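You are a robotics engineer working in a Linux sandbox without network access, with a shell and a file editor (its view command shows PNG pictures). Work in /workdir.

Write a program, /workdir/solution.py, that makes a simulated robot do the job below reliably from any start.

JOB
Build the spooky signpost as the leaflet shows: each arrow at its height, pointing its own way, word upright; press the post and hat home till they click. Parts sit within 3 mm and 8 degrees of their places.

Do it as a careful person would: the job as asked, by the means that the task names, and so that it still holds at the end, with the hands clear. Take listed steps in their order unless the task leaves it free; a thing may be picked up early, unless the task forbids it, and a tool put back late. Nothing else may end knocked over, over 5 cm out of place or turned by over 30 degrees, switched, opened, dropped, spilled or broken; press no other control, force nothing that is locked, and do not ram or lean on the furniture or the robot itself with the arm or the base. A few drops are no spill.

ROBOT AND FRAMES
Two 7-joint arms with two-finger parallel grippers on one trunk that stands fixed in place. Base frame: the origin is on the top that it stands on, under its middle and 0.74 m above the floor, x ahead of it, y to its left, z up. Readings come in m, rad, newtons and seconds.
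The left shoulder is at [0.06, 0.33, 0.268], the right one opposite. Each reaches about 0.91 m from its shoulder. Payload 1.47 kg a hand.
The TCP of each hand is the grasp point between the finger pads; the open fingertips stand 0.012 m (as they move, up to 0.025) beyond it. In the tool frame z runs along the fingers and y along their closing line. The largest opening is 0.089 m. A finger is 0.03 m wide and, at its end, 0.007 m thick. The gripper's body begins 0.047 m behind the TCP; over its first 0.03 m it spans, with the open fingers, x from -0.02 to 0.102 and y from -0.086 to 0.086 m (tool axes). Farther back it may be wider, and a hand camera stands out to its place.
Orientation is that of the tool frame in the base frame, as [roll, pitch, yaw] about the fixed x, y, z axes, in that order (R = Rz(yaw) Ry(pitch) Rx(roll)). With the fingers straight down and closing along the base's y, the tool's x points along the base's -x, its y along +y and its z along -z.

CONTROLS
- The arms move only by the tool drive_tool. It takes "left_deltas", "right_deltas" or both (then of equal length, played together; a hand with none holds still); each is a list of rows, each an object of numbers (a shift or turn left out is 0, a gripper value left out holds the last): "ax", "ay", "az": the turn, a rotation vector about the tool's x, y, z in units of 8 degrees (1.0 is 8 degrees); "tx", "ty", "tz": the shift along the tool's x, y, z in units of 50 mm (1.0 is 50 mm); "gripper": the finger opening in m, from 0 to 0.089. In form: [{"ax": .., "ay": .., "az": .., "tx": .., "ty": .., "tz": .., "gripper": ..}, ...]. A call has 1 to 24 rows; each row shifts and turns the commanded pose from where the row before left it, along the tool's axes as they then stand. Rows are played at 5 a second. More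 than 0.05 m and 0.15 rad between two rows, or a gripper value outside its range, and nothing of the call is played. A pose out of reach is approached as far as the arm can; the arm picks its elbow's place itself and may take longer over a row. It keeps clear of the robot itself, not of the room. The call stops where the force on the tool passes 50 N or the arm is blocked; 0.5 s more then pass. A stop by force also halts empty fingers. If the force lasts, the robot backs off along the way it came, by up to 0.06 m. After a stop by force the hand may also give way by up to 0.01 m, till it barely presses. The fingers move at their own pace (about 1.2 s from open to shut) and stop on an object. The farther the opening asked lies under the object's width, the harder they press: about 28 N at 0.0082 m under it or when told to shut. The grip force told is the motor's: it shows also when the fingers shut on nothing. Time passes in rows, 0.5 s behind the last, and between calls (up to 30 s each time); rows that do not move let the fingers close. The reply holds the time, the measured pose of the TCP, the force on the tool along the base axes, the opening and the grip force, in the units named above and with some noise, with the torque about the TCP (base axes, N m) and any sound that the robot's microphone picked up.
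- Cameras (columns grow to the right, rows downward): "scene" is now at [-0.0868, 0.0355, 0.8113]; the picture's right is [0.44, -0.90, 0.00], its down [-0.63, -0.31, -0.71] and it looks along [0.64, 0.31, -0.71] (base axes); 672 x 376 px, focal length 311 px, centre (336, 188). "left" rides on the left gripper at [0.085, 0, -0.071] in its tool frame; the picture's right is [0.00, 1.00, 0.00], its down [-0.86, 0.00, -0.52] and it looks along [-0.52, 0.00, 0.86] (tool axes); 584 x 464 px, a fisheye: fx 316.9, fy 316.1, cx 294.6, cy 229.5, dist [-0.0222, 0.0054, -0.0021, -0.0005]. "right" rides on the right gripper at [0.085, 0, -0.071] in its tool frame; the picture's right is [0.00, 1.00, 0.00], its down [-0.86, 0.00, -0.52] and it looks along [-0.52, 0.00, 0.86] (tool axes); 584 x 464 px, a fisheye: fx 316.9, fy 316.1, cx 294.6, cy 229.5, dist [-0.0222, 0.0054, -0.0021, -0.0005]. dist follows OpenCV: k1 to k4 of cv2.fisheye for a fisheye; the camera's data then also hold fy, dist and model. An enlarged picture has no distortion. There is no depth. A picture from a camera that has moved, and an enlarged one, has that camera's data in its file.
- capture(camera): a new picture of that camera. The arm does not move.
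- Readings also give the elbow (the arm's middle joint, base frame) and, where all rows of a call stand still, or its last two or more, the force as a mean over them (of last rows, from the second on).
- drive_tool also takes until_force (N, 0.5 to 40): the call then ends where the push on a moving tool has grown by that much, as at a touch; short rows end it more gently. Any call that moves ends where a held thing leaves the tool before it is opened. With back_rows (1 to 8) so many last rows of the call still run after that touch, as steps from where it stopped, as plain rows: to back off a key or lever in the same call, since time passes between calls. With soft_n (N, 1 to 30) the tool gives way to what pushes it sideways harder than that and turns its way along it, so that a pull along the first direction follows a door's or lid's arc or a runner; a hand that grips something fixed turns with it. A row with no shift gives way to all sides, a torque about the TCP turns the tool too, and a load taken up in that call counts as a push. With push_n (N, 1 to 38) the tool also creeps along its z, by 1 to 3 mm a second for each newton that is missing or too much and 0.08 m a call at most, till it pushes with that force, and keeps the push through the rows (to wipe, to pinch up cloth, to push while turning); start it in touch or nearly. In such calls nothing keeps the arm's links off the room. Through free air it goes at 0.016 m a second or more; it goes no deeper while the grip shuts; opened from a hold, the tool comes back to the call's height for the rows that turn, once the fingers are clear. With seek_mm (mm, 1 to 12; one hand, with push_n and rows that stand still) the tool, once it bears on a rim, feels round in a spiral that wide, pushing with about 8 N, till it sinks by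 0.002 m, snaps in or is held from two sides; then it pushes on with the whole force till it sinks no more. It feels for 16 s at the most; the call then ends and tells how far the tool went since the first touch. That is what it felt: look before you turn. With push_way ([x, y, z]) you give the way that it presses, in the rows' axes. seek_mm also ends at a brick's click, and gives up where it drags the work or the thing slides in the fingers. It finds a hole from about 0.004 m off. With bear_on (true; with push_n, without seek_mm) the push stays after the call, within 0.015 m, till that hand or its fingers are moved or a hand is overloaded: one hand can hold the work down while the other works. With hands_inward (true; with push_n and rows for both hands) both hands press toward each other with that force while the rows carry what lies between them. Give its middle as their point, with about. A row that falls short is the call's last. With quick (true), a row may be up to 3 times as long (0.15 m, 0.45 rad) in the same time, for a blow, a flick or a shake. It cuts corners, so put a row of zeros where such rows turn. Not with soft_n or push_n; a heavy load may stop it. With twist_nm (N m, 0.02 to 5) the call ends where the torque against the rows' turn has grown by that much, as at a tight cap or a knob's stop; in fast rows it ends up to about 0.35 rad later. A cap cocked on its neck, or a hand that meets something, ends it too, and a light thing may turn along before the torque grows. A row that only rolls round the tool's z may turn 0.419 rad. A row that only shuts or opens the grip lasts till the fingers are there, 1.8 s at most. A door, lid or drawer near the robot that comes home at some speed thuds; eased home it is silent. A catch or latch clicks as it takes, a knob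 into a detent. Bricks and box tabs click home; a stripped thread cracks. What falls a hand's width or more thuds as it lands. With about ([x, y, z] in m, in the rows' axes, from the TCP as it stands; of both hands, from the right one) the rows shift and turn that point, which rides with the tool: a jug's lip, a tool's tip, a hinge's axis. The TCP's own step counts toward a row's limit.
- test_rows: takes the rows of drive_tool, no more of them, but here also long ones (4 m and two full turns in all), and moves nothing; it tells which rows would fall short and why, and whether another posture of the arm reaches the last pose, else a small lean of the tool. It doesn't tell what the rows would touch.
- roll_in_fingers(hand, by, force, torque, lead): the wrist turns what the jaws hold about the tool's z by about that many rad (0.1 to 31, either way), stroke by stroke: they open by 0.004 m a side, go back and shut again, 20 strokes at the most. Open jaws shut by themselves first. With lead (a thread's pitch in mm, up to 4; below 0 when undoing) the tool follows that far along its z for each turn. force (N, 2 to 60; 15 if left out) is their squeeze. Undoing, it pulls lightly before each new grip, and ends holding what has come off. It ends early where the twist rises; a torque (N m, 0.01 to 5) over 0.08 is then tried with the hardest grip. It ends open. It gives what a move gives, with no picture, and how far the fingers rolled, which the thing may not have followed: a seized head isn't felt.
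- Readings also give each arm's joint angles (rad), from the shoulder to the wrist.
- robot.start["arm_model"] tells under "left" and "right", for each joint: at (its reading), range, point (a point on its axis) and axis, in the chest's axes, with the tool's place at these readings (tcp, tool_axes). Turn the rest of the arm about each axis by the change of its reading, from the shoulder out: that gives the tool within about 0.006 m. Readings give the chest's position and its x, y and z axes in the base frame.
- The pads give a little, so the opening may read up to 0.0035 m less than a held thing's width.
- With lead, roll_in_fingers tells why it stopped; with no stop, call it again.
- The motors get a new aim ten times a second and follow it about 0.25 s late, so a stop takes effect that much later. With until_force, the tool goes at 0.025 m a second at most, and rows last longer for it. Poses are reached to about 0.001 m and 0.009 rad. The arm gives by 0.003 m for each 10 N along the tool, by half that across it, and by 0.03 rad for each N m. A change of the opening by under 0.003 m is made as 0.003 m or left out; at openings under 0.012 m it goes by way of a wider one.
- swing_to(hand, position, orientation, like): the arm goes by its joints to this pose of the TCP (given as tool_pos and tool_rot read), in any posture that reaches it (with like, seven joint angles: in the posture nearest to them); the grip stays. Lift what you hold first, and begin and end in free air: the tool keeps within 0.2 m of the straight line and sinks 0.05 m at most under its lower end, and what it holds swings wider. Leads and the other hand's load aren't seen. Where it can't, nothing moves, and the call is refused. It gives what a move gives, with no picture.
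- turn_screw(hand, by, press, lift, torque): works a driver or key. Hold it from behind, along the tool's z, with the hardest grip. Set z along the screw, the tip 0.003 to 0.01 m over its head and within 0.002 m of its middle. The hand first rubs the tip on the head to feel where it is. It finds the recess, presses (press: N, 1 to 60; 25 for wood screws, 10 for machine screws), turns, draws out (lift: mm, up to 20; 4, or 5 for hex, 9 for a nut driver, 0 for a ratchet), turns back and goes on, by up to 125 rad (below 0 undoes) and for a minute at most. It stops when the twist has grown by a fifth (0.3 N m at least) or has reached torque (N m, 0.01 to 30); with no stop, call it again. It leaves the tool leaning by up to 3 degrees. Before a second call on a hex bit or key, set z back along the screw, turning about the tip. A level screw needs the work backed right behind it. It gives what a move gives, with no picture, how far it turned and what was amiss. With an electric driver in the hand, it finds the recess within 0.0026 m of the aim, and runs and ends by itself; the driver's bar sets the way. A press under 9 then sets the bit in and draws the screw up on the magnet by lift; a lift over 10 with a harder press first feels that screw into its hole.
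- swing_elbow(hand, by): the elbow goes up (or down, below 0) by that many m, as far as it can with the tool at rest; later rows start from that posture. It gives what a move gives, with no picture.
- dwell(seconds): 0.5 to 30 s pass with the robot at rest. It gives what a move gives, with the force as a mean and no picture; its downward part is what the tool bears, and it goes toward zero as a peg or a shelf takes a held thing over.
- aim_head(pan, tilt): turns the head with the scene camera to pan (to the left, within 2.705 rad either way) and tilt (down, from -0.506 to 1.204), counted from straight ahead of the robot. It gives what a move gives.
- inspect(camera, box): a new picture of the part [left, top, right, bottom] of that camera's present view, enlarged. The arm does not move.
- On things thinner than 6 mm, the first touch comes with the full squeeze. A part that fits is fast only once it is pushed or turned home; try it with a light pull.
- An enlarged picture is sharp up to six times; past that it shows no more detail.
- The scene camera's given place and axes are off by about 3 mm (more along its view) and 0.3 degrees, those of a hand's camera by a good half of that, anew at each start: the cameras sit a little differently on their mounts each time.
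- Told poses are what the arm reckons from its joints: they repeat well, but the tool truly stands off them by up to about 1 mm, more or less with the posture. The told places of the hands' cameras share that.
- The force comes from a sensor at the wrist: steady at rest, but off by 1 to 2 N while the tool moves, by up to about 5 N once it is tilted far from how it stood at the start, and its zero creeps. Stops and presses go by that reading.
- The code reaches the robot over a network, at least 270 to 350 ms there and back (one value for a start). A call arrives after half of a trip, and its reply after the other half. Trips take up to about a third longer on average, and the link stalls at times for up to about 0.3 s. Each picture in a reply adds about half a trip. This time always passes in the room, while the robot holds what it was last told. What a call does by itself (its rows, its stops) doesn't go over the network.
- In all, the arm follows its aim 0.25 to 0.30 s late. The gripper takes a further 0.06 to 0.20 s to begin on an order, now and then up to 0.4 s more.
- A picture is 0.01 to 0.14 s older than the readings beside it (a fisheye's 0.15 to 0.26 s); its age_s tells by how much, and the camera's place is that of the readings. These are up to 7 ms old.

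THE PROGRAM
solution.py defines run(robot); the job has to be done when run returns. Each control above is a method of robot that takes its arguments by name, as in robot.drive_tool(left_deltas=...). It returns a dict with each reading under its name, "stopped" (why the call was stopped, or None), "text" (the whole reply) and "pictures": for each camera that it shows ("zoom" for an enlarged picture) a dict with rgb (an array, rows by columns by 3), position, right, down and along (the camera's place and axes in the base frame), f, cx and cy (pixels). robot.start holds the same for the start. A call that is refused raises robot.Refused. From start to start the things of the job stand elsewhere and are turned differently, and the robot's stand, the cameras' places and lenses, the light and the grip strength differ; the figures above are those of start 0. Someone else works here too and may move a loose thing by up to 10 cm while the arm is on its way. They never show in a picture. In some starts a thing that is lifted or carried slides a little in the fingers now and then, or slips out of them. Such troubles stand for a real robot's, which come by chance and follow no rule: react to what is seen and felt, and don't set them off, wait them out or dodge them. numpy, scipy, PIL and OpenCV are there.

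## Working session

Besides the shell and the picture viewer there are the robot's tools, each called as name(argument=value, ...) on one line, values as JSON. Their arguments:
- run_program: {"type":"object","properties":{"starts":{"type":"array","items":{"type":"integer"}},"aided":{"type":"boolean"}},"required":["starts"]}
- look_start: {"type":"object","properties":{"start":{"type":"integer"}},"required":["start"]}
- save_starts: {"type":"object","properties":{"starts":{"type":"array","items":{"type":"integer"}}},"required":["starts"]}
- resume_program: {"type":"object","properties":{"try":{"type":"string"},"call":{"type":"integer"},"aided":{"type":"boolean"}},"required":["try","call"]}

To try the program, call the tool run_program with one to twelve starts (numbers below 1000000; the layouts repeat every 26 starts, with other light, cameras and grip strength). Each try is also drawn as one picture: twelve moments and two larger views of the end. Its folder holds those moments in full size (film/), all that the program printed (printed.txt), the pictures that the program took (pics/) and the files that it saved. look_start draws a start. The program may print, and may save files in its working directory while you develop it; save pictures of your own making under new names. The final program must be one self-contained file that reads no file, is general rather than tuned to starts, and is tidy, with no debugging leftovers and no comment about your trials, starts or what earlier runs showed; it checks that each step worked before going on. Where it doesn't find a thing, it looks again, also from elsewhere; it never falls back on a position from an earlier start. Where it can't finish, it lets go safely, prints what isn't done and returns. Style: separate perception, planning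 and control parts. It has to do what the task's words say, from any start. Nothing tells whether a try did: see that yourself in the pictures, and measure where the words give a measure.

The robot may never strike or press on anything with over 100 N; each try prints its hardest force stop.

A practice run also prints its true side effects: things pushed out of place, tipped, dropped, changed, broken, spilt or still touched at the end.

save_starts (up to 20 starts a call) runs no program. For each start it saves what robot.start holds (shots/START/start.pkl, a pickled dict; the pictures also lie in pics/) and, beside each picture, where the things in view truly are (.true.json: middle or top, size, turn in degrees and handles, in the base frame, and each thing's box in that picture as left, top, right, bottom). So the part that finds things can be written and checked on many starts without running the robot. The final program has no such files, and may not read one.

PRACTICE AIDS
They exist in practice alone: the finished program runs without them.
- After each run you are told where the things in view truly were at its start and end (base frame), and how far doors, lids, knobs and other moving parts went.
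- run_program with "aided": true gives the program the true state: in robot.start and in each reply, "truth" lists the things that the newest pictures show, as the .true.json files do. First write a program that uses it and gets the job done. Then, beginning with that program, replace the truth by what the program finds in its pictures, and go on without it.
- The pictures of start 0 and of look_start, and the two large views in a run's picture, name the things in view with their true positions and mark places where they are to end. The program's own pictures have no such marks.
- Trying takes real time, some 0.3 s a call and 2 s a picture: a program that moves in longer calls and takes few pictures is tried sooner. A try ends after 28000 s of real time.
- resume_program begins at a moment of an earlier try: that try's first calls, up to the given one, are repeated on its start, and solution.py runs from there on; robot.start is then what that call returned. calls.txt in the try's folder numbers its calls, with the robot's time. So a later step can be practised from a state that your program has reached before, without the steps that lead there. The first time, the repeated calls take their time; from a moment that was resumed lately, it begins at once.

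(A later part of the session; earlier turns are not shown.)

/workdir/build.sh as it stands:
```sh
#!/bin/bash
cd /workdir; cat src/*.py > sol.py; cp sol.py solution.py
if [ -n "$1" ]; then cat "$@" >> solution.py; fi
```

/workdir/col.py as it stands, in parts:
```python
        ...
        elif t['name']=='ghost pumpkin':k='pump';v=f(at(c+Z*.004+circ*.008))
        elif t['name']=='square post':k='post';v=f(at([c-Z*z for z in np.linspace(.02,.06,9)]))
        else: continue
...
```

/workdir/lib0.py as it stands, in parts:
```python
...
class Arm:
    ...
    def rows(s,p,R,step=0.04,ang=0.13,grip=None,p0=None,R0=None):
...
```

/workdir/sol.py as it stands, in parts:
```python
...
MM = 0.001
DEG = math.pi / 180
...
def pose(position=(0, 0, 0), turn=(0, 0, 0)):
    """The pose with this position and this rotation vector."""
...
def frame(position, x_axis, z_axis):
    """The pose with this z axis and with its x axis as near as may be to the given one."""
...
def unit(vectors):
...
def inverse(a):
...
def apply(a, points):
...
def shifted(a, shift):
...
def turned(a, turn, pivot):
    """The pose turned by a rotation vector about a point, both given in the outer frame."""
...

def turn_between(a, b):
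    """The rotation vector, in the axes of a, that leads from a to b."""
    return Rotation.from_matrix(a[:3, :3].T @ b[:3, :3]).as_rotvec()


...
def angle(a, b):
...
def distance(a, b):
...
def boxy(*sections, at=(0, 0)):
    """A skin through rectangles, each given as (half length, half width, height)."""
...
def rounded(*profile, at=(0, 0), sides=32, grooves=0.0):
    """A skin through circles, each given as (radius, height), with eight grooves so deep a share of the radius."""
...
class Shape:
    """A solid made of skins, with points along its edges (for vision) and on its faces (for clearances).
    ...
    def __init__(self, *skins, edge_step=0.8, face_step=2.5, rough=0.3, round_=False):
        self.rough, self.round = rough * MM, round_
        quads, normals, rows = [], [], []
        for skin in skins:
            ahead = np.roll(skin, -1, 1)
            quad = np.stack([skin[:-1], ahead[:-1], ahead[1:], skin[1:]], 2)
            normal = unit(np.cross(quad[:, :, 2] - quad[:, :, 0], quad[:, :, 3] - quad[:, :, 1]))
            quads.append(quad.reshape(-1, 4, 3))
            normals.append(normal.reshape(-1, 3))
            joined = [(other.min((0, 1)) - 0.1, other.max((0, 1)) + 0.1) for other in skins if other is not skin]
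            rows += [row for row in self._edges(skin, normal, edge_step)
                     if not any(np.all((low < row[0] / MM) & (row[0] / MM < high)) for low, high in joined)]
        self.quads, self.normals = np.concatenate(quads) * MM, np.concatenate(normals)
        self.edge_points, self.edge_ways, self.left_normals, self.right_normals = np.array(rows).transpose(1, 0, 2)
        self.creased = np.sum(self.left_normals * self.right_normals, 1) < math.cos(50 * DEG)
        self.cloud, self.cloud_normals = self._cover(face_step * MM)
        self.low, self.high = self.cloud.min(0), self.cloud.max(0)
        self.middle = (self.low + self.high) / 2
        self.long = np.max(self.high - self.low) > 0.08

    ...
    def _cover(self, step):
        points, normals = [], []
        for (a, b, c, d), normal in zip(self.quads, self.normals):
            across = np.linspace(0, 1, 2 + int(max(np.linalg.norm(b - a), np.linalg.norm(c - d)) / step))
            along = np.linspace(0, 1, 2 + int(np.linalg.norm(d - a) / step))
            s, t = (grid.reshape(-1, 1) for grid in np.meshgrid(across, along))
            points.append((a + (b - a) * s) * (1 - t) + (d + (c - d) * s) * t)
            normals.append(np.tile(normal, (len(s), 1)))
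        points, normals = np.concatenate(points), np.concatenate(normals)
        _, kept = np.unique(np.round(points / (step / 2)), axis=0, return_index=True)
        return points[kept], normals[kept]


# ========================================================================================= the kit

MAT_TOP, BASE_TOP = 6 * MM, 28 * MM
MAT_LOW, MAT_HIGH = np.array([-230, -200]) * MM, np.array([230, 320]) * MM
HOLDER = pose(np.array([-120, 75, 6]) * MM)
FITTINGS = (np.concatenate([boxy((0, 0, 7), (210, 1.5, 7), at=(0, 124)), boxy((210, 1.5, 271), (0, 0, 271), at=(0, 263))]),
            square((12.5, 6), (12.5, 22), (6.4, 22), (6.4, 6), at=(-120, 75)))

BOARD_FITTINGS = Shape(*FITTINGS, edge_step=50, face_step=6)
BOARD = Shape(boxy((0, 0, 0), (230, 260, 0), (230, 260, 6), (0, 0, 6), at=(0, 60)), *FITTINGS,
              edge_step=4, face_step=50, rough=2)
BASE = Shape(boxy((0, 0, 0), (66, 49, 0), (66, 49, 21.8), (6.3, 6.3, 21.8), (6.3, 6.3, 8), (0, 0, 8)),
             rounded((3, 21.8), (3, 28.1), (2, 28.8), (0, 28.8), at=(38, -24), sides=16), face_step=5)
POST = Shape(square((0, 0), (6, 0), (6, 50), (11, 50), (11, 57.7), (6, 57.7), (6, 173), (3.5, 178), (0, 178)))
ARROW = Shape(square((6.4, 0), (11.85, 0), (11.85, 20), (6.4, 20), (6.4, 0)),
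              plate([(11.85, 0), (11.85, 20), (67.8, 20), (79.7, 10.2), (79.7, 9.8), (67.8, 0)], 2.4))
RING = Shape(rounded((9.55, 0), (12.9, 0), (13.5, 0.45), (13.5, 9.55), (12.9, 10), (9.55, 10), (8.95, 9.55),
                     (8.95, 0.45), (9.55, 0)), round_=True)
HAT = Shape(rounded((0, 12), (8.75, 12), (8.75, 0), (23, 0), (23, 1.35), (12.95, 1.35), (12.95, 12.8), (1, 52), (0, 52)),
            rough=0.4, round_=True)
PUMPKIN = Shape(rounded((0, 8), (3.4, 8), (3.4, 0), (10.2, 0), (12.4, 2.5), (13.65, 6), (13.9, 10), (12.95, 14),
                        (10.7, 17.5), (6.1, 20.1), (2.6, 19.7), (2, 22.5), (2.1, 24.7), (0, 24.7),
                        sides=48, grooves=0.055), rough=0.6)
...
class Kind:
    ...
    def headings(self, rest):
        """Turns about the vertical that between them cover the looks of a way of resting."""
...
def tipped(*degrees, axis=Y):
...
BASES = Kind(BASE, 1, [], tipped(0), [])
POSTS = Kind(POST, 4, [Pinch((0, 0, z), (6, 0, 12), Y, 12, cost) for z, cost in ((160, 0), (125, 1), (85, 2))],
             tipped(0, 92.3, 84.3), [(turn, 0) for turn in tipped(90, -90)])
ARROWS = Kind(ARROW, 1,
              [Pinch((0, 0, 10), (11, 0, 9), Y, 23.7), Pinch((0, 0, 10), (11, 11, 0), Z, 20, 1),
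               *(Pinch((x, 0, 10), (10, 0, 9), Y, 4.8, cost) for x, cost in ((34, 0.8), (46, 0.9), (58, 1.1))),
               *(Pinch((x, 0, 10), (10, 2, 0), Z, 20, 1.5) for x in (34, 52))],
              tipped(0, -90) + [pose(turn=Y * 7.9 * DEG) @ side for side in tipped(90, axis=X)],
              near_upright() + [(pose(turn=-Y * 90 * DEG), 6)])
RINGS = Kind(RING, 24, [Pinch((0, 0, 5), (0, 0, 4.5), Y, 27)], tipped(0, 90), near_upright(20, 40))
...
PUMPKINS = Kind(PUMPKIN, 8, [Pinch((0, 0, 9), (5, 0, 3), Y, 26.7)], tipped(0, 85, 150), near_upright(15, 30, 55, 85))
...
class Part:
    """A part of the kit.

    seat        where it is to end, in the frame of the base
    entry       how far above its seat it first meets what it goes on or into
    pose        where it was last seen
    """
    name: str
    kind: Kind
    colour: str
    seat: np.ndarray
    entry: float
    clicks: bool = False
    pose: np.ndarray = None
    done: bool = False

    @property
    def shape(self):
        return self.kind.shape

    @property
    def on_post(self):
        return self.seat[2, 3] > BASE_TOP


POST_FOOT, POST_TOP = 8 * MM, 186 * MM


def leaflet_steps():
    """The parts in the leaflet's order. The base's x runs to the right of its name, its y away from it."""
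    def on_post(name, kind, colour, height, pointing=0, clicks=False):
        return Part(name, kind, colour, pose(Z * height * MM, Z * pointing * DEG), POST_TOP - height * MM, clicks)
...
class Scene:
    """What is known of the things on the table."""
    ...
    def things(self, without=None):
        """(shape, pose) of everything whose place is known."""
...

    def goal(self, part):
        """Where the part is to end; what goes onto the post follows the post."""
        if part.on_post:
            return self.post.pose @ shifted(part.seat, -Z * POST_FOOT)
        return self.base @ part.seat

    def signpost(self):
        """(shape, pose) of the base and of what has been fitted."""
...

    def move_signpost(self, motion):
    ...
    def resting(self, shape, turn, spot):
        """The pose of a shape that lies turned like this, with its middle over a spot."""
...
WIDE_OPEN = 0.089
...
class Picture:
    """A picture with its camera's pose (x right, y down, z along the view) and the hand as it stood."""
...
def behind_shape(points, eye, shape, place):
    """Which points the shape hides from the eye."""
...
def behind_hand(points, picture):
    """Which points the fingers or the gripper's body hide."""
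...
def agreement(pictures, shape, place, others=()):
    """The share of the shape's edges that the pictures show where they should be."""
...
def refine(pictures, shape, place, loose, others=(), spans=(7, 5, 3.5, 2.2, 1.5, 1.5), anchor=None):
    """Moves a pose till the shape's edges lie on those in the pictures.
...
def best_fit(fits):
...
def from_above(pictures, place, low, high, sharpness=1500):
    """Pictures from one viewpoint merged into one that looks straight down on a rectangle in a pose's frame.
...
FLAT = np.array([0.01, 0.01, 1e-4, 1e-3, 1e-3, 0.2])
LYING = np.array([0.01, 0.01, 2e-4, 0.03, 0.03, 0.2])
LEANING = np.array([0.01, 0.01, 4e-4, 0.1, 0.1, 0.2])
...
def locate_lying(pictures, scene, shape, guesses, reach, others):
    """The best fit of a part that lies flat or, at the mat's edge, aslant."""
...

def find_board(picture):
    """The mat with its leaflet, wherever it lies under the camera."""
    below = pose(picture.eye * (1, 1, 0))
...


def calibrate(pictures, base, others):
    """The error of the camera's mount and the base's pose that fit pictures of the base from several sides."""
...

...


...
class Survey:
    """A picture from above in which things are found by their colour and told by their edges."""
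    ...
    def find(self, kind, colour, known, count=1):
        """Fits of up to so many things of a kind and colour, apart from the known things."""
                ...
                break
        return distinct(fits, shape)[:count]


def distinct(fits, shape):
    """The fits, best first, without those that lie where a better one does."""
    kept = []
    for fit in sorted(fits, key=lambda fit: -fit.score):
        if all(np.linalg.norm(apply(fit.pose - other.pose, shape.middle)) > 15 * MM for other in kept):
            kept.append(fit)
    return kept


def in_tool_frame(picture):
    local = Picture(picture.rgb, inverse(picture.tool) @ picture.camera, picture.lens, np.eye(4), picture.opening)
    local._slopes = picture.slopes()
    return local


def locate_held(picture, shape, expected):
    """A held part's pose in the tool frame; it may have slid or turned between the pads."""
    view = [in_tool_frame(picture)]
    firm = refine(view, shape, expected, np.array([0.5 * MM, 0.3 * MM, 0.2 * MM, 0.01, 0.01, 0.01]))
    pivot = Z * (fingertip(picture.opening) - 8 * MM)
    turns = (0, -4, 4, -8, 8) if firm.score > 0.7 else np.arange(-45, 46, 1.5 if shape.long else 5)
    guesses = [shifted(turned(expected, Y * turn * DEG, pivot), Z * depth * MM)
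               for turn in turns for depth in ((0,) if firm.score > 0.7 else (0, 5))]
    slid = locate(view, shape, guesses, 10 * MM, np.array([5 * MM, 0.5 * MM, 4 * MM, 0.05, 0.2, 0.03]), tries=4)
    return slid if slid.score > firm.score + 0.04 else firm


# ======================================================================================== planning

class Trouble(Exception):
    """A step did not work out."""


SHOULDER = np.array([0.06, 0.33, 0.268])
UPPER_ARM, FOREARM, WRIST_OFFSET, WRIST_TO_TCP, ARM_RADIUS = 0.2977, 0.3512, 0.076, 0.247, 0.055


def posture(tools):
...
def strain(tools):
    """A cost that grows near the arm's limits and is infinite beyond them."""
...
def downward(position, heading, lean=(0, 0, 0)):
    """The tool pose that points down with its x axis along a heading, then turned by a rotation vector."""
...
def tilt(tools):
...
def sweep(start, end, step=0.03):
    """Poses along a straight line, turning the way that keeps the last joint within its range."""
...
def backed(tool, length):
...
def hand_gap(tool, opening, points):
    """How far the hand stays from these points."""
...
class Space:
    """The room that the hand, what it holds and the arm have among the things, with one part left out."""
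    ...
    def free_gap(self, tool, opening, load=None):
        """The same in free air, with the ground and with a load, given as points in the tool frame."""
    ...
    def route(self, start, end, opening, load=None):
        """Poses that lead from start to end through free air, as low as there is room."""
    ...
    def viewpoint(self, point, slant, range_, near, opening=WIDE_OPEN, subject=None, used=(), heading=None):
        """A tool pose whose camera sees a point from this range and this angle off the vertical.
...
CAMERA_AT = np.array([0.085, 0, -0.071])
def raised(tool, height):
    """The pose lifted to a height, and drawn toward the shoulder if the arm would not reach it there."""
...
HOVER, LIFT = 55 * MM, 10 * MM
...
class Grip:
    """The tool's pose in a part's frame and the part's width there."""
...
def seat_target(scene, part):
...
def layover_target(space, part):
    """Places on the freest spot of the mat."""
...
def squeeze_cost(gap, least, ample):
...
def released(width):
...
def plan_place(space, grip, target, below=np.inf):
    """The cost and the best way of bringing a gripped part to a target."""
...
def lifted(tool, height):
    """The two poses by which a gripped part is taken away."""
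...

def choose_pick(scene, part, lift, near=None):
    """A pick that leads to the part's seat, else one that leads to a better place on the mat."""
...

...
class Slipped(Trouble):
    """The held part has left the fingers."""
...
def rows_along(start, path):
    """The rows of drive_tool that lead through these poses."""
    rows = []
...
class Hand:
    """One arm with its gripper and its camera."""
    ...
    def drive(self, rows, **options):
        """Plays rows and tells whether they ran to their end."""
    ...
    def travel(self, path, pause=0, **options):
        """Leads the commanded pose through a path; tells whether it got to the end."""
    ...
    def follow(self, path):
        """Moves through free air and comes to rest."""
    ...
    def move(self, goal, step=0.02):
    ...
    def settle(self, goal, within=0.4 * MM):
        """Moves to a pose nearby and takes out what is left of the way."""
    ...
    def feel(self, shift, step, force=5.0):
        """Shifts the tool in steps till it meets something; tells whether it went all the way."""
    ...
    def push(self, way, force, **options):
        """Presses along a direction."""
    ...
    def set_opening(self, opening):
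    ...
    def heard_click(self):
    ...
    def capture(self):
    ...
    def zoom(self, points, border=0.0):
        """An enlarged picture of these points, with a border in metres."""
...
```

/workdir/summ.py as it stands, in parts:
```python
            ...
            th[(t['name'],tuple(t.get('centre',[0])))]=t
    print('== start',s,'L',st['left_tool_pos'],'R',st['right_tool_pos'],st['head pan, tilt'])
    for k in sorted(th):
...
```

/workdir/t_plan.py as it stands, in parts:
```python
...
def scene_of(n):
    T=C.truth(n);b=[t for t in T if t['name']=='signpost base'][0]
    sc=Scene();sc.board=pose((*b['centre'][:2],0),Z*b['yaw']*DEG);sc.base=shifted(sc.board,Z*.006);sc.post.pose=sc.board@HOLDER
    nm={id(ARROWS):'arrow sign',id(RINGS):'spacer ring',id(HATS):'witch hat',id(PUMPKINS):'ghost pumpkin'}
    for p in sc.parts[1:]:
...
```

View /workdir/start0/pics/000_scene.png

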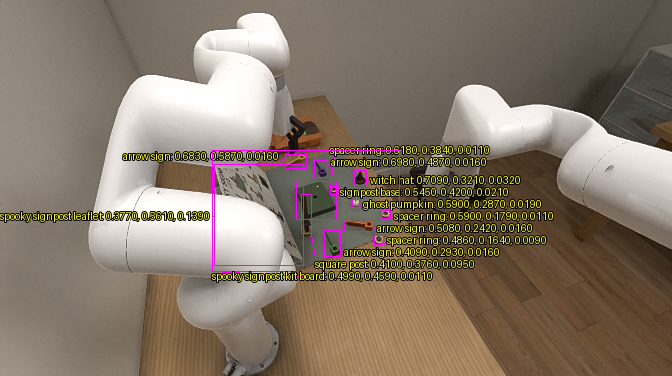

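```bash
cd /workdir && python - <<'EOF'
import re
p='src/10_head.py';s=open(p).read()
s=s.replace('''        return points[kept], normals[kept]
''','''        return points[kept], normals[kept]


class Group(Shape):
    """Several (shape, pose) things as one shape in the base frame; middle is the point that matters most."""

    def __init__(self, things, middle):
        self.rough, self.round, self.middle = 0.4 * MM, False, middle
        for name in ('quads', 'edge_points', 'cloud'):
            setattr(self, name, np.concatenate([apply(place, getattr(shape, name)) for shape, place in things]))
        for name in ('normals', 'edge_ways', 'left_normals', 'right_normals'):
            setattr(self, name, np.concatenate([getattr(shape, name) @ place[:3, :3].T for shape, place in things]))
        self.creased = np.concatenate([shape.creased for shape, _ in things])
''')
s=s.replace("self.cloud, self.cloud_normals = self._cover(face_step * MM)","self.cloud = self._cover(face_step * MM)")
s=s.replace('''        points, normals = [], []
        for (a, b, c, d), normal in zip(self.quads, self.normals):''','''        points = []
        for a, b, c, d in self.quads:''')
s=s.replace('''            normals.append(np.tile(normal, (len(s), 1)))
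        points, normals = np.concatenate(points), np.concatenate(normals)
''','''        points = np.concatenate(points)
''')
s=s.replace("return points[kept], normals[kept]","return points[kept]")
open(p,'w').write(s)
p='src/20_kit.py';s=open(p).read()
s=s.replace('''BASE = Shape(boxy((0, 0, 0), (66, 49, 0), (66, 49, 21.8), (6.3, 6.3, 21.8), (6.3, 6.3, 8), (0, 0, 8)),
             rounded((3, 21.8), (3, 28.1), (2, 28.8), (0, 28.8), at=(38, -24), sides=16), face_step=5)
''','''PEG_SKIN = rounded((3, 21.8), (3, 28.1), (2, 28.8), (0, 28.8), at=(38, -24), sides=16)
PEG = Shape(PEG_SKIN)
BASE = Shape(boxy((0, 0, 0), (66, 49, 0), (66, 49, 21.8), (6.3, 6.3, 21.8), (6.3, 6.3, 8), (0, 0, 8)), PEG_SKIN, face_step=5)
''')
s=s.replace('''    def goal(self, part):''','''    def others(self):
        """The same without the signpost."""
        return [(BOARD_FITTINGS, self.board)] + [(p.shape, p.pose) for p in self.parts if not p.done and p.pose is not None]

    def goal(self, part):''')
open(p,'w').write(s)
p='src/60_grips.py';s=open(p).read()
s+='''

def plan_delivery(space, part, grip):
    """The best way to the seat for a part as it is held, else to a place on the mat."""
    for target in (seat_target(space.scene, part), layover_target(space, part)):
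        _, place = plan_place(space, grip, target)
        if place is not None:
            return place
    raise Trouble('there is no way to put it down')


def standoff(space, part, grip, place):
    """A tool pose near the start of the way down, from which the camera sees past the held part to where it goes."""
    mouth = apply(place.part, [(x, y, place.target.entry - z) for x in (-6 * MM, 6 * MM) for y in (-6 * MM, 6 * MM)
                               for z in (0, 8 * MM)])
    load = apply(inverse(grip.tool), part.shape.cloud)

    def cost(tool):
        view = Picture(None, tool @ pose(CAMERA_AT), None, tool, grip.width)
        hidden = behind_hand(mouth, view) | behind_shape(mouth, view.eye, part.shape, tool @ inverse(grip.tool))
        return 4 * hidden.mean() + strain(tool) + squeeze_cost(space.free_gap(tool, grip.width, load), 6 * MM, 18 * MM)
    above = shifted(place.part @ grip.tool, Z * (place.target.entry + 22 * MM))
    shifts = [np.zeros(3)] + [turn[:3, 0] * size * MM for turn in tipped(*range(0, 360, 45), axis=Z) for size in (15, 30)]
    return min((shifted(above, shift) for shift in shifts), key=lambda tool: cost(tool) + distance(tool, above) / 0.06)


def way_out(space, tool, opening):
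    """Poses that take the open hand away from the things till there is room to open it wide."""
    path = []
    while len(path) < 40 and space.free_gap(tool, WIDE_OPEN) < 20 * MM:
        ways = (-tool[:3, 2], Z, unit(Z - tool[:3, 2]))
        tool = max((shifted(tool, way * 8 * MM) for way in ways),
                   key=lambda step: min(hand_gap(step, opening, space.points), 3 * MM))
        path.append(tool)
    return path
'''
open(p,'w').write(s)
EOF
cat > src/80_job.py <<'EOF'


# ========================================================================================= the job

LOOKOUTS = ((0.47, 0.35, 0.47), (0.5, 0.1, 0.47), (0.35, 0.55, 0.47))
OUTLOOKS = ((0, -0.07), (0.17, -0.1), (-0.17, -0.1), (0, -0.2))
PARKING = np.array([0.36, -0.36, 0.33])
SURE, ATTEMPTS = 0.5, 8
SHIFTED = np.array([0.01, 0.01, 1e-5, 1e-4, 1e-4, 0.01])
THREADED = np.array([4e-4, 4e-4, 0.005, 0.05, 0.05, 0.05])


class Scout:
    """Takes the hand's camera to where it sees what is asked for and keeps the scene up to date."""

    def __init__(self, hand, scene):
        self.hand, self.scene = hand, scene

    def go(self, tool, load=None):
        self.hand.follow(Space(self.scene).route(self.hand.tool, tool, self.hand.opening, load))

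    def view(self, points, slant, range_, border, without=None, **wishes):
        """An enlarged picture of these points from a good viewpoint."""
        middle = (points.min(0) + points.max(0)) / 2
        self.go(Space(self.scene, without).viewpoint(middle, slant, range_, self.hand.tool, self.hand.opening, **wishes))
        return self.hand.zoom(points, border)

    def find_kit(self):
        """Finds the mat, what lies on it and how the camera sits on its mount."""
        scene, hand = self.scene, self.hand
        for eye in LOOKOUTS:
            tool = downward((0, 0, 0), 0) @ pose(turn=Y * 25 * DEG)
            tool = shifted(tool, eye - apply(tool, CAMERA_AT))
            hand.follow(sweep(hand.tool, raised(hand.tool, tool[2, 3])) + sweep(raised(hand.tool, tool[2, 3]), tool))
            board = find_board(hand.capture())
            if board.score > SURE:
                break
        else:
            raise Trouble('the kit is not to be seen')
        scene.board = level(board.pose, 0)
        scene.post.pose = scene.board @ HOLDER
        self.search(lambda: scene.base is not None, 'the base')
        for _ in range(3):
            if self.calibrate():
                return
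            self.survey(OUTLOOKS[0])
        raise Trouble('the base is not seen well enough')

    def calibrate(self):
        scene, hand = self.scene, self.hand
        hand.mount_error = np.eye(4)
        pictures = [self.view(apply(scene.base, BASE.cloud), 22 * DEG, 0.2, 8 * MM, heading=heading * DEG)
                    for heading in (-110, -20, 70, 140)]
        error, base = calibrate(pictures, scene.base, scene.others())
        if base.score < 0.4:
            return False
        hand.mount_error = error
        ways = [level(base.pose, MAT_TOP) @ turn for turn in tipped(0, 180, axis=Z)]
        scene.base = max(ways, key=lambda way: agreement(pictures, PEG, way, scene.others()))
        return True

    def search(self, found, name):
        """Surveys the table from one place after the other till found() holds."""
        for outlook in OUTLOOKS:
            self.survey(outlook)
            if found():
                return
        raise Trouble(f'{name} is not to be seen')

    def survey(self, outlook):
        """Looks down on the table round a spot of the mat and notes where the base and the loose parts are."""
        scene, hand, spot = self.scene, self.hand, np.r_[outlook, 0]
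        heading = math.atan2(-scene.board[1, 1], -scene.board[0, 1])
        self.go(Space(scene).viewpoint(apply(scene.board, spot), 8 * DEG, 0.42, hand.tool, hand.opening, heading=heading))
        corners = np.array([(-0.11, -0.11, 0), (0.11, -0.11, 0), (0.11, 0.11, 0), (-0.11, 0.11, 0)])
        pictures = [hand.capture()] + [hand.zoom(apply(scene.board, spot + (u, v, 0) + corners))
                                       for u in (-0.2, 0, 0.2) for v in (0.1, -0.1)]
        survey = Survey(from_above(pictures, scene.board, spot[:2] - (0.33, 0.21), spot[:2] + (0.33, 0.21)), scene)
        survey.note_signpost()
        survey.note_loose_parts()

    def look_closely(self, part):
        """A picture that confirms where a loose part lies; it is searched for if it is not where it was."""
        used = []
        for _ in range(4):
            if part.pose is None:
                self.search(lambda: part.pose is not None, 'it')
            points = apply(part.pose, part.shape.cloud)
            range_ = 0.12 + 0.85 * np.max(part.shape.high - part.shape.low)
            picture = self.view(points, 35 * DEG, range_, 12 * MM, part, subject=points[::len(points) // 40], used=used)
            fit = locate_loose(picture, self.scene, part)
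            part.pose = fit.pose if fit.score > SURE else None
            if part.pose is not None:
                return picture
            used.append(self.hand.tool)
        raise Trouble('it is not seen well enough')

    def look_again(self, part, earlier):
        """Refines a part's pose with a new picture; tells whether it still lies where it did."""
        picture = self.hand.zoom(apply(part.pose, part.shape.cloud), 12 * MM)
        others = self.scene.things(part)
        fit = refine([earlier, picture], part.shape, part.pose, LEANING, others)
        part.pose = fit.pose
        return agreement([picture], part.shape, fit.pose, others) > 0.35

    def look_at_mouth(self, part, held):
        """Corrects the signpost's place by the spot that a held part goes to; tells whether it was seen."""
        scene = self.scene
        mouth = apply(scene.goal(part), Z * part.entry)
        size = 25 * MM if part.on_post else 60 * MM
        picture = self.hand.zoom(mouth + np.array([-Z, Z * 0.2]) * size * part.on_post, size)
        fit = locate([picture], Group(scene.signpost(), mouth), [np.eye(4)], 8 * MM, SHIFTED, [*scene.others(), held])
        if fit.score > SURE:
            scene.move_signpost(fit.pose)
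        return fit.score > SURE

    def look_at_signpost(self, part, used=()):
        """Corrects the signpost's place from the side; it is searched for if it is not where it was."""
        scene = self.scene
        for _ in range(3):
            subject = apply(scene.goal(part), part.shape.cloud)
            points = np.concatenate([apply(scene.base, BASE.cloud), [apply(scene.base, Z * (POST_TOP + 0.03))]])
            picture = self.view(points, 55 * DEG, 0.3, 5 * MM, part, subject=subject[::len(subject) // 40], used=used)
            others = scene.others()
            fit = locate([picture], Group(scene.signpost(), apply(scene.base, Z * 0.06)), [np.eye(4)], 15 * MM, FLAT, others)
            if fit.score > SURE:
                scene.move_signpost(level(fit.pose, 0))
                return picture
            used = [*used, self.hand.tool]
            self.survey(OUTLOOKS[0])
        raise Trouble('the signpost is not seen well enough')

    def look_at_seat(self, part):
        """The part's pose if it is seen on its seat or on the way down to it."""
        scene, used = self.scene, []
        for _ in range(2):
            whole = self.look_at_signpost(part, used)
            goal, others = scene.goal(part), scene.things(part)
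            close = self.hand.zoom(apply(goal, part.shape.cloud), 12 * MM)
            fit = locate([close], part.shape, [goal @ spin for spin in seen_spins(part.kind)], 0, THREADED, others)
            if fit.score < 0.6:
                guesses = [shifted(goal, Z * height) for height in np.arange(2 * MM, part.entry + 5 * MM, 2 * MM)]
                fit = best_fit([fit, locate([whole], part.shape, guesses, 2 * MM, THREADED, others)])
            if fit.score > SURE:
                return fit.pose
            used.append(self.hand.tool)
        return None


class Job:
    """Fetches, fits and checks the parts in the leaflet's order."""

    def __init__(self, robot):
        self.robot, self.scene = robot, Scene()
        self.hand = Hand(robot, 'left')
        self.scout = Scout(self.hand, self.scene)
        self.grip = None

    def build(self):
        part = None
        try:
            self.park_right_arm()
            self.hand.set_opening(WIDE_OPEN)
            self.scout.find_kit()
            for part in self.scene.parts:
                self.complete(part)
        except (Trouble, self.robot.Refused) as trouble:
            print(f"Giving up{f' on the {part.name}' if part else ''}: {trouble}.")
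        self.leave(part)
        missing = [part.name for part in self.scene.parts if not part.done]
        print('Not done: ' + ', '.join(missing) + '.' if missing else 'The signpost is built.')

    def park_right_arm(self):
        right = Hand(self.robot, 'right')
        up = shifted(right.tool, Z * max(0, PARKING[2] - right.tool[2, 3]))
        stops = [*np.linspace(right.tool[:3, 3], up[:3, 3], 6), *np.linspace(up[:3, 3], PARKING, 18)]
        right.travel([shifted(up, stop - up[:3, 3]) for stop in stops])

    def complete(self, part):
        """Brings a part onto its seat, trying anew when a step fails."""
        unsure = False
        for _ in range(ATTEMPTS):
            try:
                if self.grip is None:
                    self.clear_hand()
                    if unsure and self.check(part):
                        return
                    unsure = False
                    self.fetch(part)
                unsure = True
                if self.deliver(part):
                    self.clear_hand()
                    if self.check(part):
                        return
                unsure = False
            except Slipped as trouble:
                print(f'The {part.name}: {trouble}.')
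                self.grip, part.pose, unsure = None, None, True
            except Trouble as trouble:
                print(f'The {part.name}: {trouble}.')
        raise Trouble('too many attempts have failed')

    def clear_hand(self):
        """Draws the empty hand away from the things and opens it wide."""
        path = way_out(Space(self.scene), self.hand.tool, self.hand.opening)
        if path:
            self.hand.follow(path)
        self.hand.set_opening(WIDE_OPEN)

    def check(self, part):
        """Looks whether the part is home."""
        part.pose = None
        part.pose = self.scout.look_at_seat(part)
        if part.pose is not None:
            offset, turn = part.misfit(self.scene.goal(part))
            part.done = offset < 2 * MM and turn < 6 * DEG and part.clicked == part.clicks
        return part.done

    def fetch(self, part):
        """Finds a part, grips it and lifts it."""
        hand, scene = self.hand, self.scene
        earlier = self.scout.look_closely(part)
        lift = scene.lift(part)
        pick = choose_pick(scene, part, lift)
        self.scout.go(backed(pick.tool, HOVER))
        if not self.scout.look_again(part, earlier):
            part.pose = None
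            raise Trouble('it is no longer where it was')
        pick = choose_pick(scene, part, lift, near=pick.tool)
        hand.set_opening(pick.opening)
        self.scout.go(backed(pick.tool, HOVER))
        hand.settle(backed(pick.tool, HOVER))
        reached = hand.feel(pick.tool[:3, 2] * (HOVER - 2 * MM), 5 * MM)
        if reached:
            hand.settle(pick.tool)
            hand.set_opening(pick.grip.width - 9 * MM)
        if not reached or abs(hand.opening - pick.grip.width) > 3.5 * MM:
            hand.set_opening(pick.opening)
            hand.move(backed(pick.tool, HOVER))
            part.pose = None
            raise Trouble('the fingers did not get hold of it' if reached else 'something is in the way of the fingers')
        self.grip, part.pose = Grip(pick.grip.tool, hand.opening, 0), None
        up, away = lifted(pick.tool, lift)
        hand.follow(sweep(pick.tool, up, 10 * MM) + sweep(up, away, 15 * MM))

    def look_at_load(self, part):
        """Measures how the part sits in the fingers; gives its shape and pose."""
        hand = self.hand
        hand.drive([{}])
        if hand.opening < self.grip.width - 4 * MM:
            raise Slipped('it is no longer in the fingers')
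        expected = inverse(self.grip.tool)
        fit = locate_held(hand.zoom(apply(hand.tool @ expected, part.shape.cloud), 10 * MM), part.shape, expected)
        self.grip = Grip(inverse(fit.pose), hand.opening, 0)
        return part.shape, hand.tool @ fit.pose

    def deliver(self, part):
        """Takes the held part to its seat and tells so, or puts it down where it can be gripped better."""
        hand, scene = self.hand, self.scene
        self.look_at_load(part)
        for _ in range(6):
            space = Space(scene)
            place = plan_delivery(space, part, self.grip)
            planned = place.part @ self.grip.tool
            self.scout.go(standoff(space, part, self.grip, place), apply(inverse(self.grip.tool), part.shape.cloud))
            held = self.look_at_load(part)
            if place.target.final:
                before = scene.base
                if not self.scout.look_at_mouth(part, held):
                    self.scout.look_at_signpost(part)
                    continue
                place.part = scene.base @ inverse(before) @ place.part
            goal = place.part @ self.grip.tool
            if distance(goal, planned) > 4 * MM or np.linalg.norm(turn_between(goal, planned)) > 3 * DEG:
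                continue
            if self.lower(part, goal, place):
                part.pose = shifted(place.part, Z * place.slide)
                hand.set_opening(released(self.grip.width))
                self.grip = None
                if not place.target.final:
                    part.pose = place.part
                return place.target.final
        raise Trouble('it does not go onto its seat')

    def lower(self, part, goal, place):
        """Lowers the held part, pressing it home if it is one that clicks; tells whether it can be let go."""
        hand, entry = self.hand, place.target.entry
        start = shifted(goal, Z * (entry + 5 * MM))
        hand.move(shifted(goal, Z * (entry + 15 * MM)))
        hand.settle(start)
        first = min(17 * MM, entry + 5 * MM - place.slide)
        if hand.feel(-Z * first, 1.5 * MM, 4) and entry + 5 * MM - first > place.slide + MM:
            hand.feel(-Z * (entry + 5 * MM - first - place.slide), 5 * MM)
        if not place.target.final:
            return True
        height = hand.tool[2, 3] - goal[2, 3]
        if part.clicks:
            for force in (30, 38):
                hand.push(-Z, force, **({'seek_mm': 4} if hand.tool[2, 3] - goal[2, 3] > entry - 3 * MM else {}))
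                part.clicked = part.clicked or hand.heard_click()
                if part.clicked:
                    return True
            height = hand.tool[2, 3] - goal[2, 3]
        if height < max(entry - 10 * MM, 2.5 * MM):
            return True
        hand.move(shifted(hand.tool, Z * (entry + 15 * MM - height)), 10 * MM)
        return False

    def leave(self, part):
        """Puts down what is still held and takes the hand up and away."""
        hand = self.hand
        try:
            if self.grip is not None:
                hand.feel(-Z * hand.tool[2, 3], 5 * MM)
                hand.set_opening(released(self.grip.width))
            self.clear_hand()
            hand.move(raised(hand.tool, 0.33))
        except (Trouble, self.robot.Refused) as trouble:
            print(f'The hand could not be taken away: {trouble}.')


def run(robot):
    Job(robot).build()
EOF
python - <<'EOF'
p='/workdir/src/10_head.py';s=open(p).read()
s=s.replace('''def turn_between(a, b):''','''def level(a, height):
    """The pose set upright at a height."""
    return frame((*a[:2, 3], height), a[:3, 0], Z)


def turn_between(a, b):''')
open(p,'w').write(s)
p='/workdir/src/20_kit.py';s=open(p).read()
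s=s.replace('''    done: bool = False

''','''    clicked: bool = False
    done: bool = False

''')
s=s.replace('''        return self.seat[2, 3] > BASE_TOP
''','''        return self.seat[2, 3] > BASE_TOP

    def misfit(self, goal):
        """How far the part is from a pose, and by what angle."""
        turn = angle(self.pose[:3, 2], goal[:3, 2])
        if self.kind.symmetry == 1:
            turn = np.linalg.norm(turn_between(self.pose, goal))
        return distance(self.pose, goal), turn
''')
s=s.replace('''    def signpost(self):''','''    def lift(self, part):
        """How far a part has to go straight up to come free of the holder or of the way to its seat."""
        sockets = ((self.board @ HOLDER, 16 * MM), (self.goal(part), part.entry))
        return 10 * MM + max([0] + [socket[2, 3] + depth - part.pose[2, 3] for socket, depth in sockets
                                    if np.linalg.norm((part.pose - socket)[:2, 3]) < 8 * MM])

    def signpost(self):''')
open(p,'w').write(s)
p='/workdir/src/40_survey.py';s=open(p).read()
s=s.replace('''def find_board(picture):''','''def seen_spins(kind):
    """Turns about a part's axis that may change its looks but not its fitting."""
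    return tipped(0, 15, 30, axis=Z) if kind is PUMPKINS else tipped(0)


def locate_loose(picture, scene, part):
    """The best fit of a loose part near where it was last seen, in whichever way it rests."""
    kind, others = part.kind, scene.things(part)
    fit = locate_lying([picture], scene, kind.shape, [part.pose @ spin for spin in seen_spins(kind)], 10 * MM, others)
    if fit.score > 0.65:
        return fit
    spot = apply(part.pose, kind.shape.middle)
    guesses = [scene.resting(kind.shape, pose(turn=Z * turn) @ rest, spot) for rest in kind.rests for turn in kind.headings(rest)]
    other = locate_lying([picture], scene, kind.shape, guesses, 14 * MM, others)
    return other if other.score > fit.score + 0.05 else fit


def find_board(picture):''')
s=s.replace('''        return distinct(fits, shape)[:count]

''','''        return distinct(fits, shape)[:count]

    def note_signpost(self):
        """Finds the base with what has been fitted to it, where it was or else by its colour."""
        scene, fittings = self.scene, [(BOARD_FITTINGS, self.scene.board)]
        if scene.base is None:
            scene.base = next((level(fit.pose, MAT_TOP) for fit in self.find(BASES, 'moss', fittings)), None)
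            return
        middle = apply(scene.base, Z * BASE_TOP)
        group = Group(scene.signpost(), middle)
        fit = locate([self.picture], group, [np.eye(4)], 10 * MM, FLAT, fittings)
        if fit.score < 0.6:
            guesses = [turned(np.eye(4), Z * turn * DEG, middle) for turn in range(-60, 61, 5)]
            fit = best_fit([fit, locate([self.picture], group, guesses, 0.12, FLAT, fittings, tries=6)])
        if fit.score > 0.45:
            scene.move_signpost(level(fit.pose, 0))

    def note_loose_parts(self):
        """Finds the parts that are still to be fitted; of like ones, the nearest to the base comes first."""
        scene = self.scene
        if scene.base is None:
            return
        known = [(BOARD_FITTINGS, scene.board), *scene.signpost()]
        loose = [part for part in scene.parts if not part.done]
        for kind, colour in dict.fromkeys((part.kind, part.colour) for part in loose):
            alike = [part for part in loose if part.colour == colour]
            fits = []
            if kind is POSTS:
                fit = locate([self.picture], POST, [scene.board @ HOLDER], 6 * MM, LYING, known)
                fits = [fit] if fit.score > 0.4 else []
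            fits = fits or self.find(kind, colour, known, len(alike))
            places = sorted((upright(fit.pose, kind) for fit in fits), key=lambda place: distance(place, scene.base))
            for part, place in itertools.zip_longest(alike, places):
                part.pose = place
            known += [(kind.shape, place) for place in places]


def upright(place, kind):
    """The pose, turned over if the part looks the same that way and would stand on its head."""
    if kind in (ARROWS, RINGS) and place[2, 2] < -0.5:
        return place @ turned(np.eye(4), X * math.pi, kind.shape.middle)
    return place

''')
open(p,'w').write(s)
EOF
cat > dev_log.py <<'EOF'


# ---- development hooks (not part of the final program)
import pickle as _pk, time as _time, traceback as _tb, os as _os
np.set_printoptions(precision=1, suppress=True, linewidth=200)
_S = dict(call=0, pic=0, t=0.0, truth={}, job=None)
_log = open('log.txt', 'w')
def _say(*a):
    print('%6.1f c%d' % (_S['t'], _S['call']), *a, file=_log, flush=True)
def _show(T, ref=None):
    A = T if ref is None else inverse(ref) @ T
    return '%s ypr%s' % (A[:3, 3] * 1000, Rotation.from_matrix(A[:3, :3]).as_euler('ZYX', degrees=True))
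class _Robot:
    def __init__(s, r): s._r = r; s.start = r.start; s.Refused = r.Refused
    def __getattr__(s, name):
        f = getattr(s._r, name)
        def g(**k):
            r = f(**k); _S['call'] += 1; _S['t'] = r.get('time', _S['t']) or _S['t']
            if r.get('truth'): _S['truth'] = r['truth']
            if name == 'drive_tool':
                o = {a: b for a, b in k.items() if 'deltas' not in a}; rows = k.get('left_deltas') or k.get('right_deltas')
                if o or r['stopped'] or r.get('heard') or 'gripper' in rows[0]:
                    _say('  drive', len(rows), {a: (np.round(b, 2).tolist()) for a, b in o.items()}, 'pos', np.array(r['left_tool_pos']) * 1000, 'F', np.array(r['left_force']), 'w %.1f' % (r['left_grip_width'] * 1000), 'STOP ' + r['stopped'] if r['stopped'] else '', 'HEARD %s' % r['heard'] if r.get('heard') else '')
                    if 'push_n' in o: _say('    ', [l for l in r['text'].split('\n') if not l.startswith(('left_', 'right_', 'chest', 'head', 'time'))][:4])
            return r
        return g
def _wrap(owner, name, after=None, before=None):
    f = getattr(owner, name) if owner else globals()[name]
    def g(*a, **k):
        if before: before(*a, **k)
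        t = _time.process_time()
        try: r = f(*a, **k)
        except Exception as e:
            _say(name, 'raised', repr(e)); raise
        if after: _say(name, after(r, *a, **k), '(%.1fs)' % (_time.process_time() - t))
        return r
    if owner: setattr(owner, name, g)
    else: globals()[name] = g
def _keep(r, hand, shot):
    _S['pic'] += 1; r.number = _S['pic']; j = _S['job']
    if j is not None:
        sc = j.scene; _os.makedirs('pk', exist_ok=True)
        _pk.dump(dict(jpg=cv2.imencode('.jpg', r.rgb[:, :, ::-1], [1, 97, cv2.IMWRITE_JPEG_SAMPLING_FACTOR, cv2.IMWRITE_JPEG_SAMPLING_FACTOR_444])[1], camera=r.camera, lens=r.lens, tool=r.tool, opening=r.opening, board=sc.board, base=sc.base,
                      parts=[(p.pose, p.done) for p in sc.parts], grip=None if j.grip is None else (j.grip.tool, j.grip.width), truth=_S['truth'], call=_S['call']), open('pk/%03d.pkl' % _S['pic'], 'wb'))
    return '#%d' % _S['pic']
_NAMES = {id(ARROW): 'arrow sign', id(RING): 'spacer ring', id(HAT): 'witch hat', id(PUMPKIN): 'ghost pumpkin', id(POST): 'square post', id(BASE): 'signpost base'}
def _err(shape, place):
    c = apply(place, shape.middle); t = [t for t in _S['truth'] if t['name'] == _NAMES.get(id(shape))]
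    if not t: return ''
    t = min(t, key=lambda t: np.linalg.norm(c - t['centre']))
    return 'ERR%s tilt %.1f/%.1f' % ((c - t['centre']) * 1000, angle(place[:3, 2], Z) / DEG, t.get('tilt', -1))
def _fit(r, *a, **k):
    shape = next((s for s in a if isinstance(s, Shape)), None) or next((p.shape for p in a if isinstance(p, Part)), None)
    if isinstance(shape, Group): return 'group %.2f shift%s turn %.2f' % (r.score, (apply(r.pose, shape.middle) - shape.middle) * 1000, turn_between(np.eye(4), r.pose)[2] / DEG)
    return '%.2f %s %s' % (r.score, _show(r.pose), _err(shape, r.pose) if shape else '')
_wrap(Hand, 'picture', _keep)
_wrap(None, 'find_board', _fit)
_wrap(None, 'calibrate', lambda r, *a: 'mount %s base %.2f %s' % (_show(r[0]), r[1].score, _err(BASE, r[1].pose)))
_wrap(None, 'locate_loose', _fit)
_wrap(None, 'locate_held', lambda r, p, s, e: '%.2f change %s %s' % (r.score, _show(r.pose, e), _err(s, p.tool @ r.pose)))
_wrap(None, 'choose_pick', lambda r, sc, p, *a, **k: 'w%.0f open %.0f tilt %.0f cost %.1f inpart %s' % (r.grip.width * 1000, r.opening * 1000, tilt(r.tool) / DEG, r.grip.cost, _show(r.grip.tool)))
_wrap(None, 'plan_delivery', lambda r, sp, p, g: 'final %s slide %.0f tilt %.0f' % (r.target.final, r.slide * 1000, tilt(r.part @ g.tool) / DEG))
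_wrap(Survey, 'find', lambda r, s, kind, col, *a: col + ' ' + ' '.join('%.2f%s' % (f.score, apply(f.pose, kind.shape.middle) * 1000) for f in r))
_wrap(Scout, 'look_again', lambda r, s, p, e: '%s %s %s' % (r, _show(p.pose), _err(p.shape, p.pose)))
_wrap(Scout, 'look_at_seat', lambda r, s, p: 'None' if r is None else _show(r, s.scene.goal(p)) + _err(p.shape, r))
_wrap(Job, 'complete', before=lambda s, p: _say('=====', p.name))
_wrap(Job, 'lower', lambda r, s, p, g, pl: '%s at %s slide %.0f' % (r, (s.hand.tool - g)[:3, 3] * 1000, pl.slide * 1000))
for _n in ('fetch', 'deliver', 'check'): _wrap(Job, _n, lambda r, *a: r)
_locate = locate
def locate(pictures, shape, *a, **k):
    r = _locate(pictures, shape, *a, **k)
    if _tb.extract_stack()[-2].name.startswith(('look', 'note')): _say('  locate in', _tb.extract_stack()[-2].name, _fit(r, shape))
    return r
def run(robot):
    job = Job(_Robot(robot)); _S['job'] = job
    try: job.build()
    except Exception:
        _say(_tb.format_exc()); raise
    _say('end; cpu %.0f' % _time.process_time())
EOF
./build.sh dev_log.py && python -c "import solution" && rm -f log.txt && python -m pyflakes sol.py 2>/dev/null | head
```

```text
(no output)
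```

run_program(starts=[52], aided=true)

```text
start 52: the program ran to its end; ended at 148 s after 79 calls; force stops 0; side effects: none; picture: runs/014_start52/film.png
truly, at the start (base frame, m): signpost base middle [0.545, 0.42, 0.021], turned 50.0 degrees; ghost pumpkin middle [0.59, 0.287, 0.019], turned 106.0 degrees; arrow sign middle [0.409, 0.293, 0.016], turned 49.0 degrees; spacer ring middle [0.59, 0.179, 0.011], turned -32.0 degrees; arrow sign middle [0.698, 0.487, 0.016], turned 50.0 degrees; spacer ring middle [0.486, 0.164, 0.009], turned -60.0 degrees; arrow sign middle [0.507, 0.242, 0.016], turned 106.0 degrees; spacer ring middle [0.617, 0.384, 0.011], turned 126.0 degrees; arrow sign middle [0.683, 0.587, 0.016], turned 155.0 degrees; square post middle [0.41, 0.376, 0.095], turned 50.0 degrees; witch hat middle [0.709, 0.321, 0.032], turned -93.0 degrees; spooky signpost leaflet middle [0.377, 0.561, 0.139], turned 50.0 degrees; spooky signpost kit board middle [0.499, 0.459, 0.011], turned 50.0 degrees
truly, at the end (base frame, m): signpost base middle [0.545, 0.42, 0.021], turned 50.0 degrees; ghost pumpkin middle [0.59, 0.287, 0.019], turned 106.0 degrees; arrow sign middle [0.409, 0.293, 0.016], turned 49.0 degrees; spacer ring middle [0.59, 0.179, 0.011], turned -32.0 degrees; arrow sign middle [0.698, 0.487, 0.016], turned 50.0 degrees; spacer ring middle [0.486, 0.164, 0.009], turned -60.0 degrees; arrow sign middle [0.507, 0.242, 0.016], turned 106.0 degrees; spacer ring middle [0.617, 0.384, 0.011], turned 126.0 degrees; arrow sign middle [0.683, 0.587, 0.016], turned 155.0 degrees; square post middle [0.545, 0.42, 0.103], turned 50.0 degrees; witch hat middle [0.709, 0.321, 0.032], turned -93.0 degrees;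 spooky signpost leaflet middle [0.377, 0.561, 0.139], turned 50.0 degrees; spooky signpost kit board middle [0.499, 0.459, 0.011], turned 50.0 degrees
The post: the hand was stopped (stopped in row 12 (left hand): the arm was blocked (forearm on something outside); the commanded pose is now the measured one).
The post: the hand was stopped (stopped in row 2 (left hand): the arm was blocked (forearm on something outside); the commanded pose is now the measured one).
The post: the hand was stopped (stopped in row 5 (left hand): the arm was blocked (forearm on something outside); the commanded pose is now the measured one).
The post: the hand was stopped (stopped in row 9 (left hand): the arm was blocked (forearm on something outside); the commanded pose is now the measured one).
The post: the hand was stopped (stopped in row 19 (left hand): the arm was blocked (forearm on something outside); the commanded pose is now the measured one).
The post: the hand was stopped (stopped in row 7 (left hand): the arm was blocked (upper arm on something outside); the commanded pose is now the measured one).
The post: the hand was stopped (stopped in row 2 (left hand): the arm was blocked (upper arm on something outside); the commanded pose is now the measured one).
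The post: the hand was stopped (stopped in row 2 (left hand): the arm was blocked (upper arm on something outside); the commanded pose is now the measured one).
Giving up on the post: too many attempts have failed.
Not done: post, pumpkin, green arrow, first ring, purple arrow, second ring, orange arrow, third ring, yellow arrow, hat.
```

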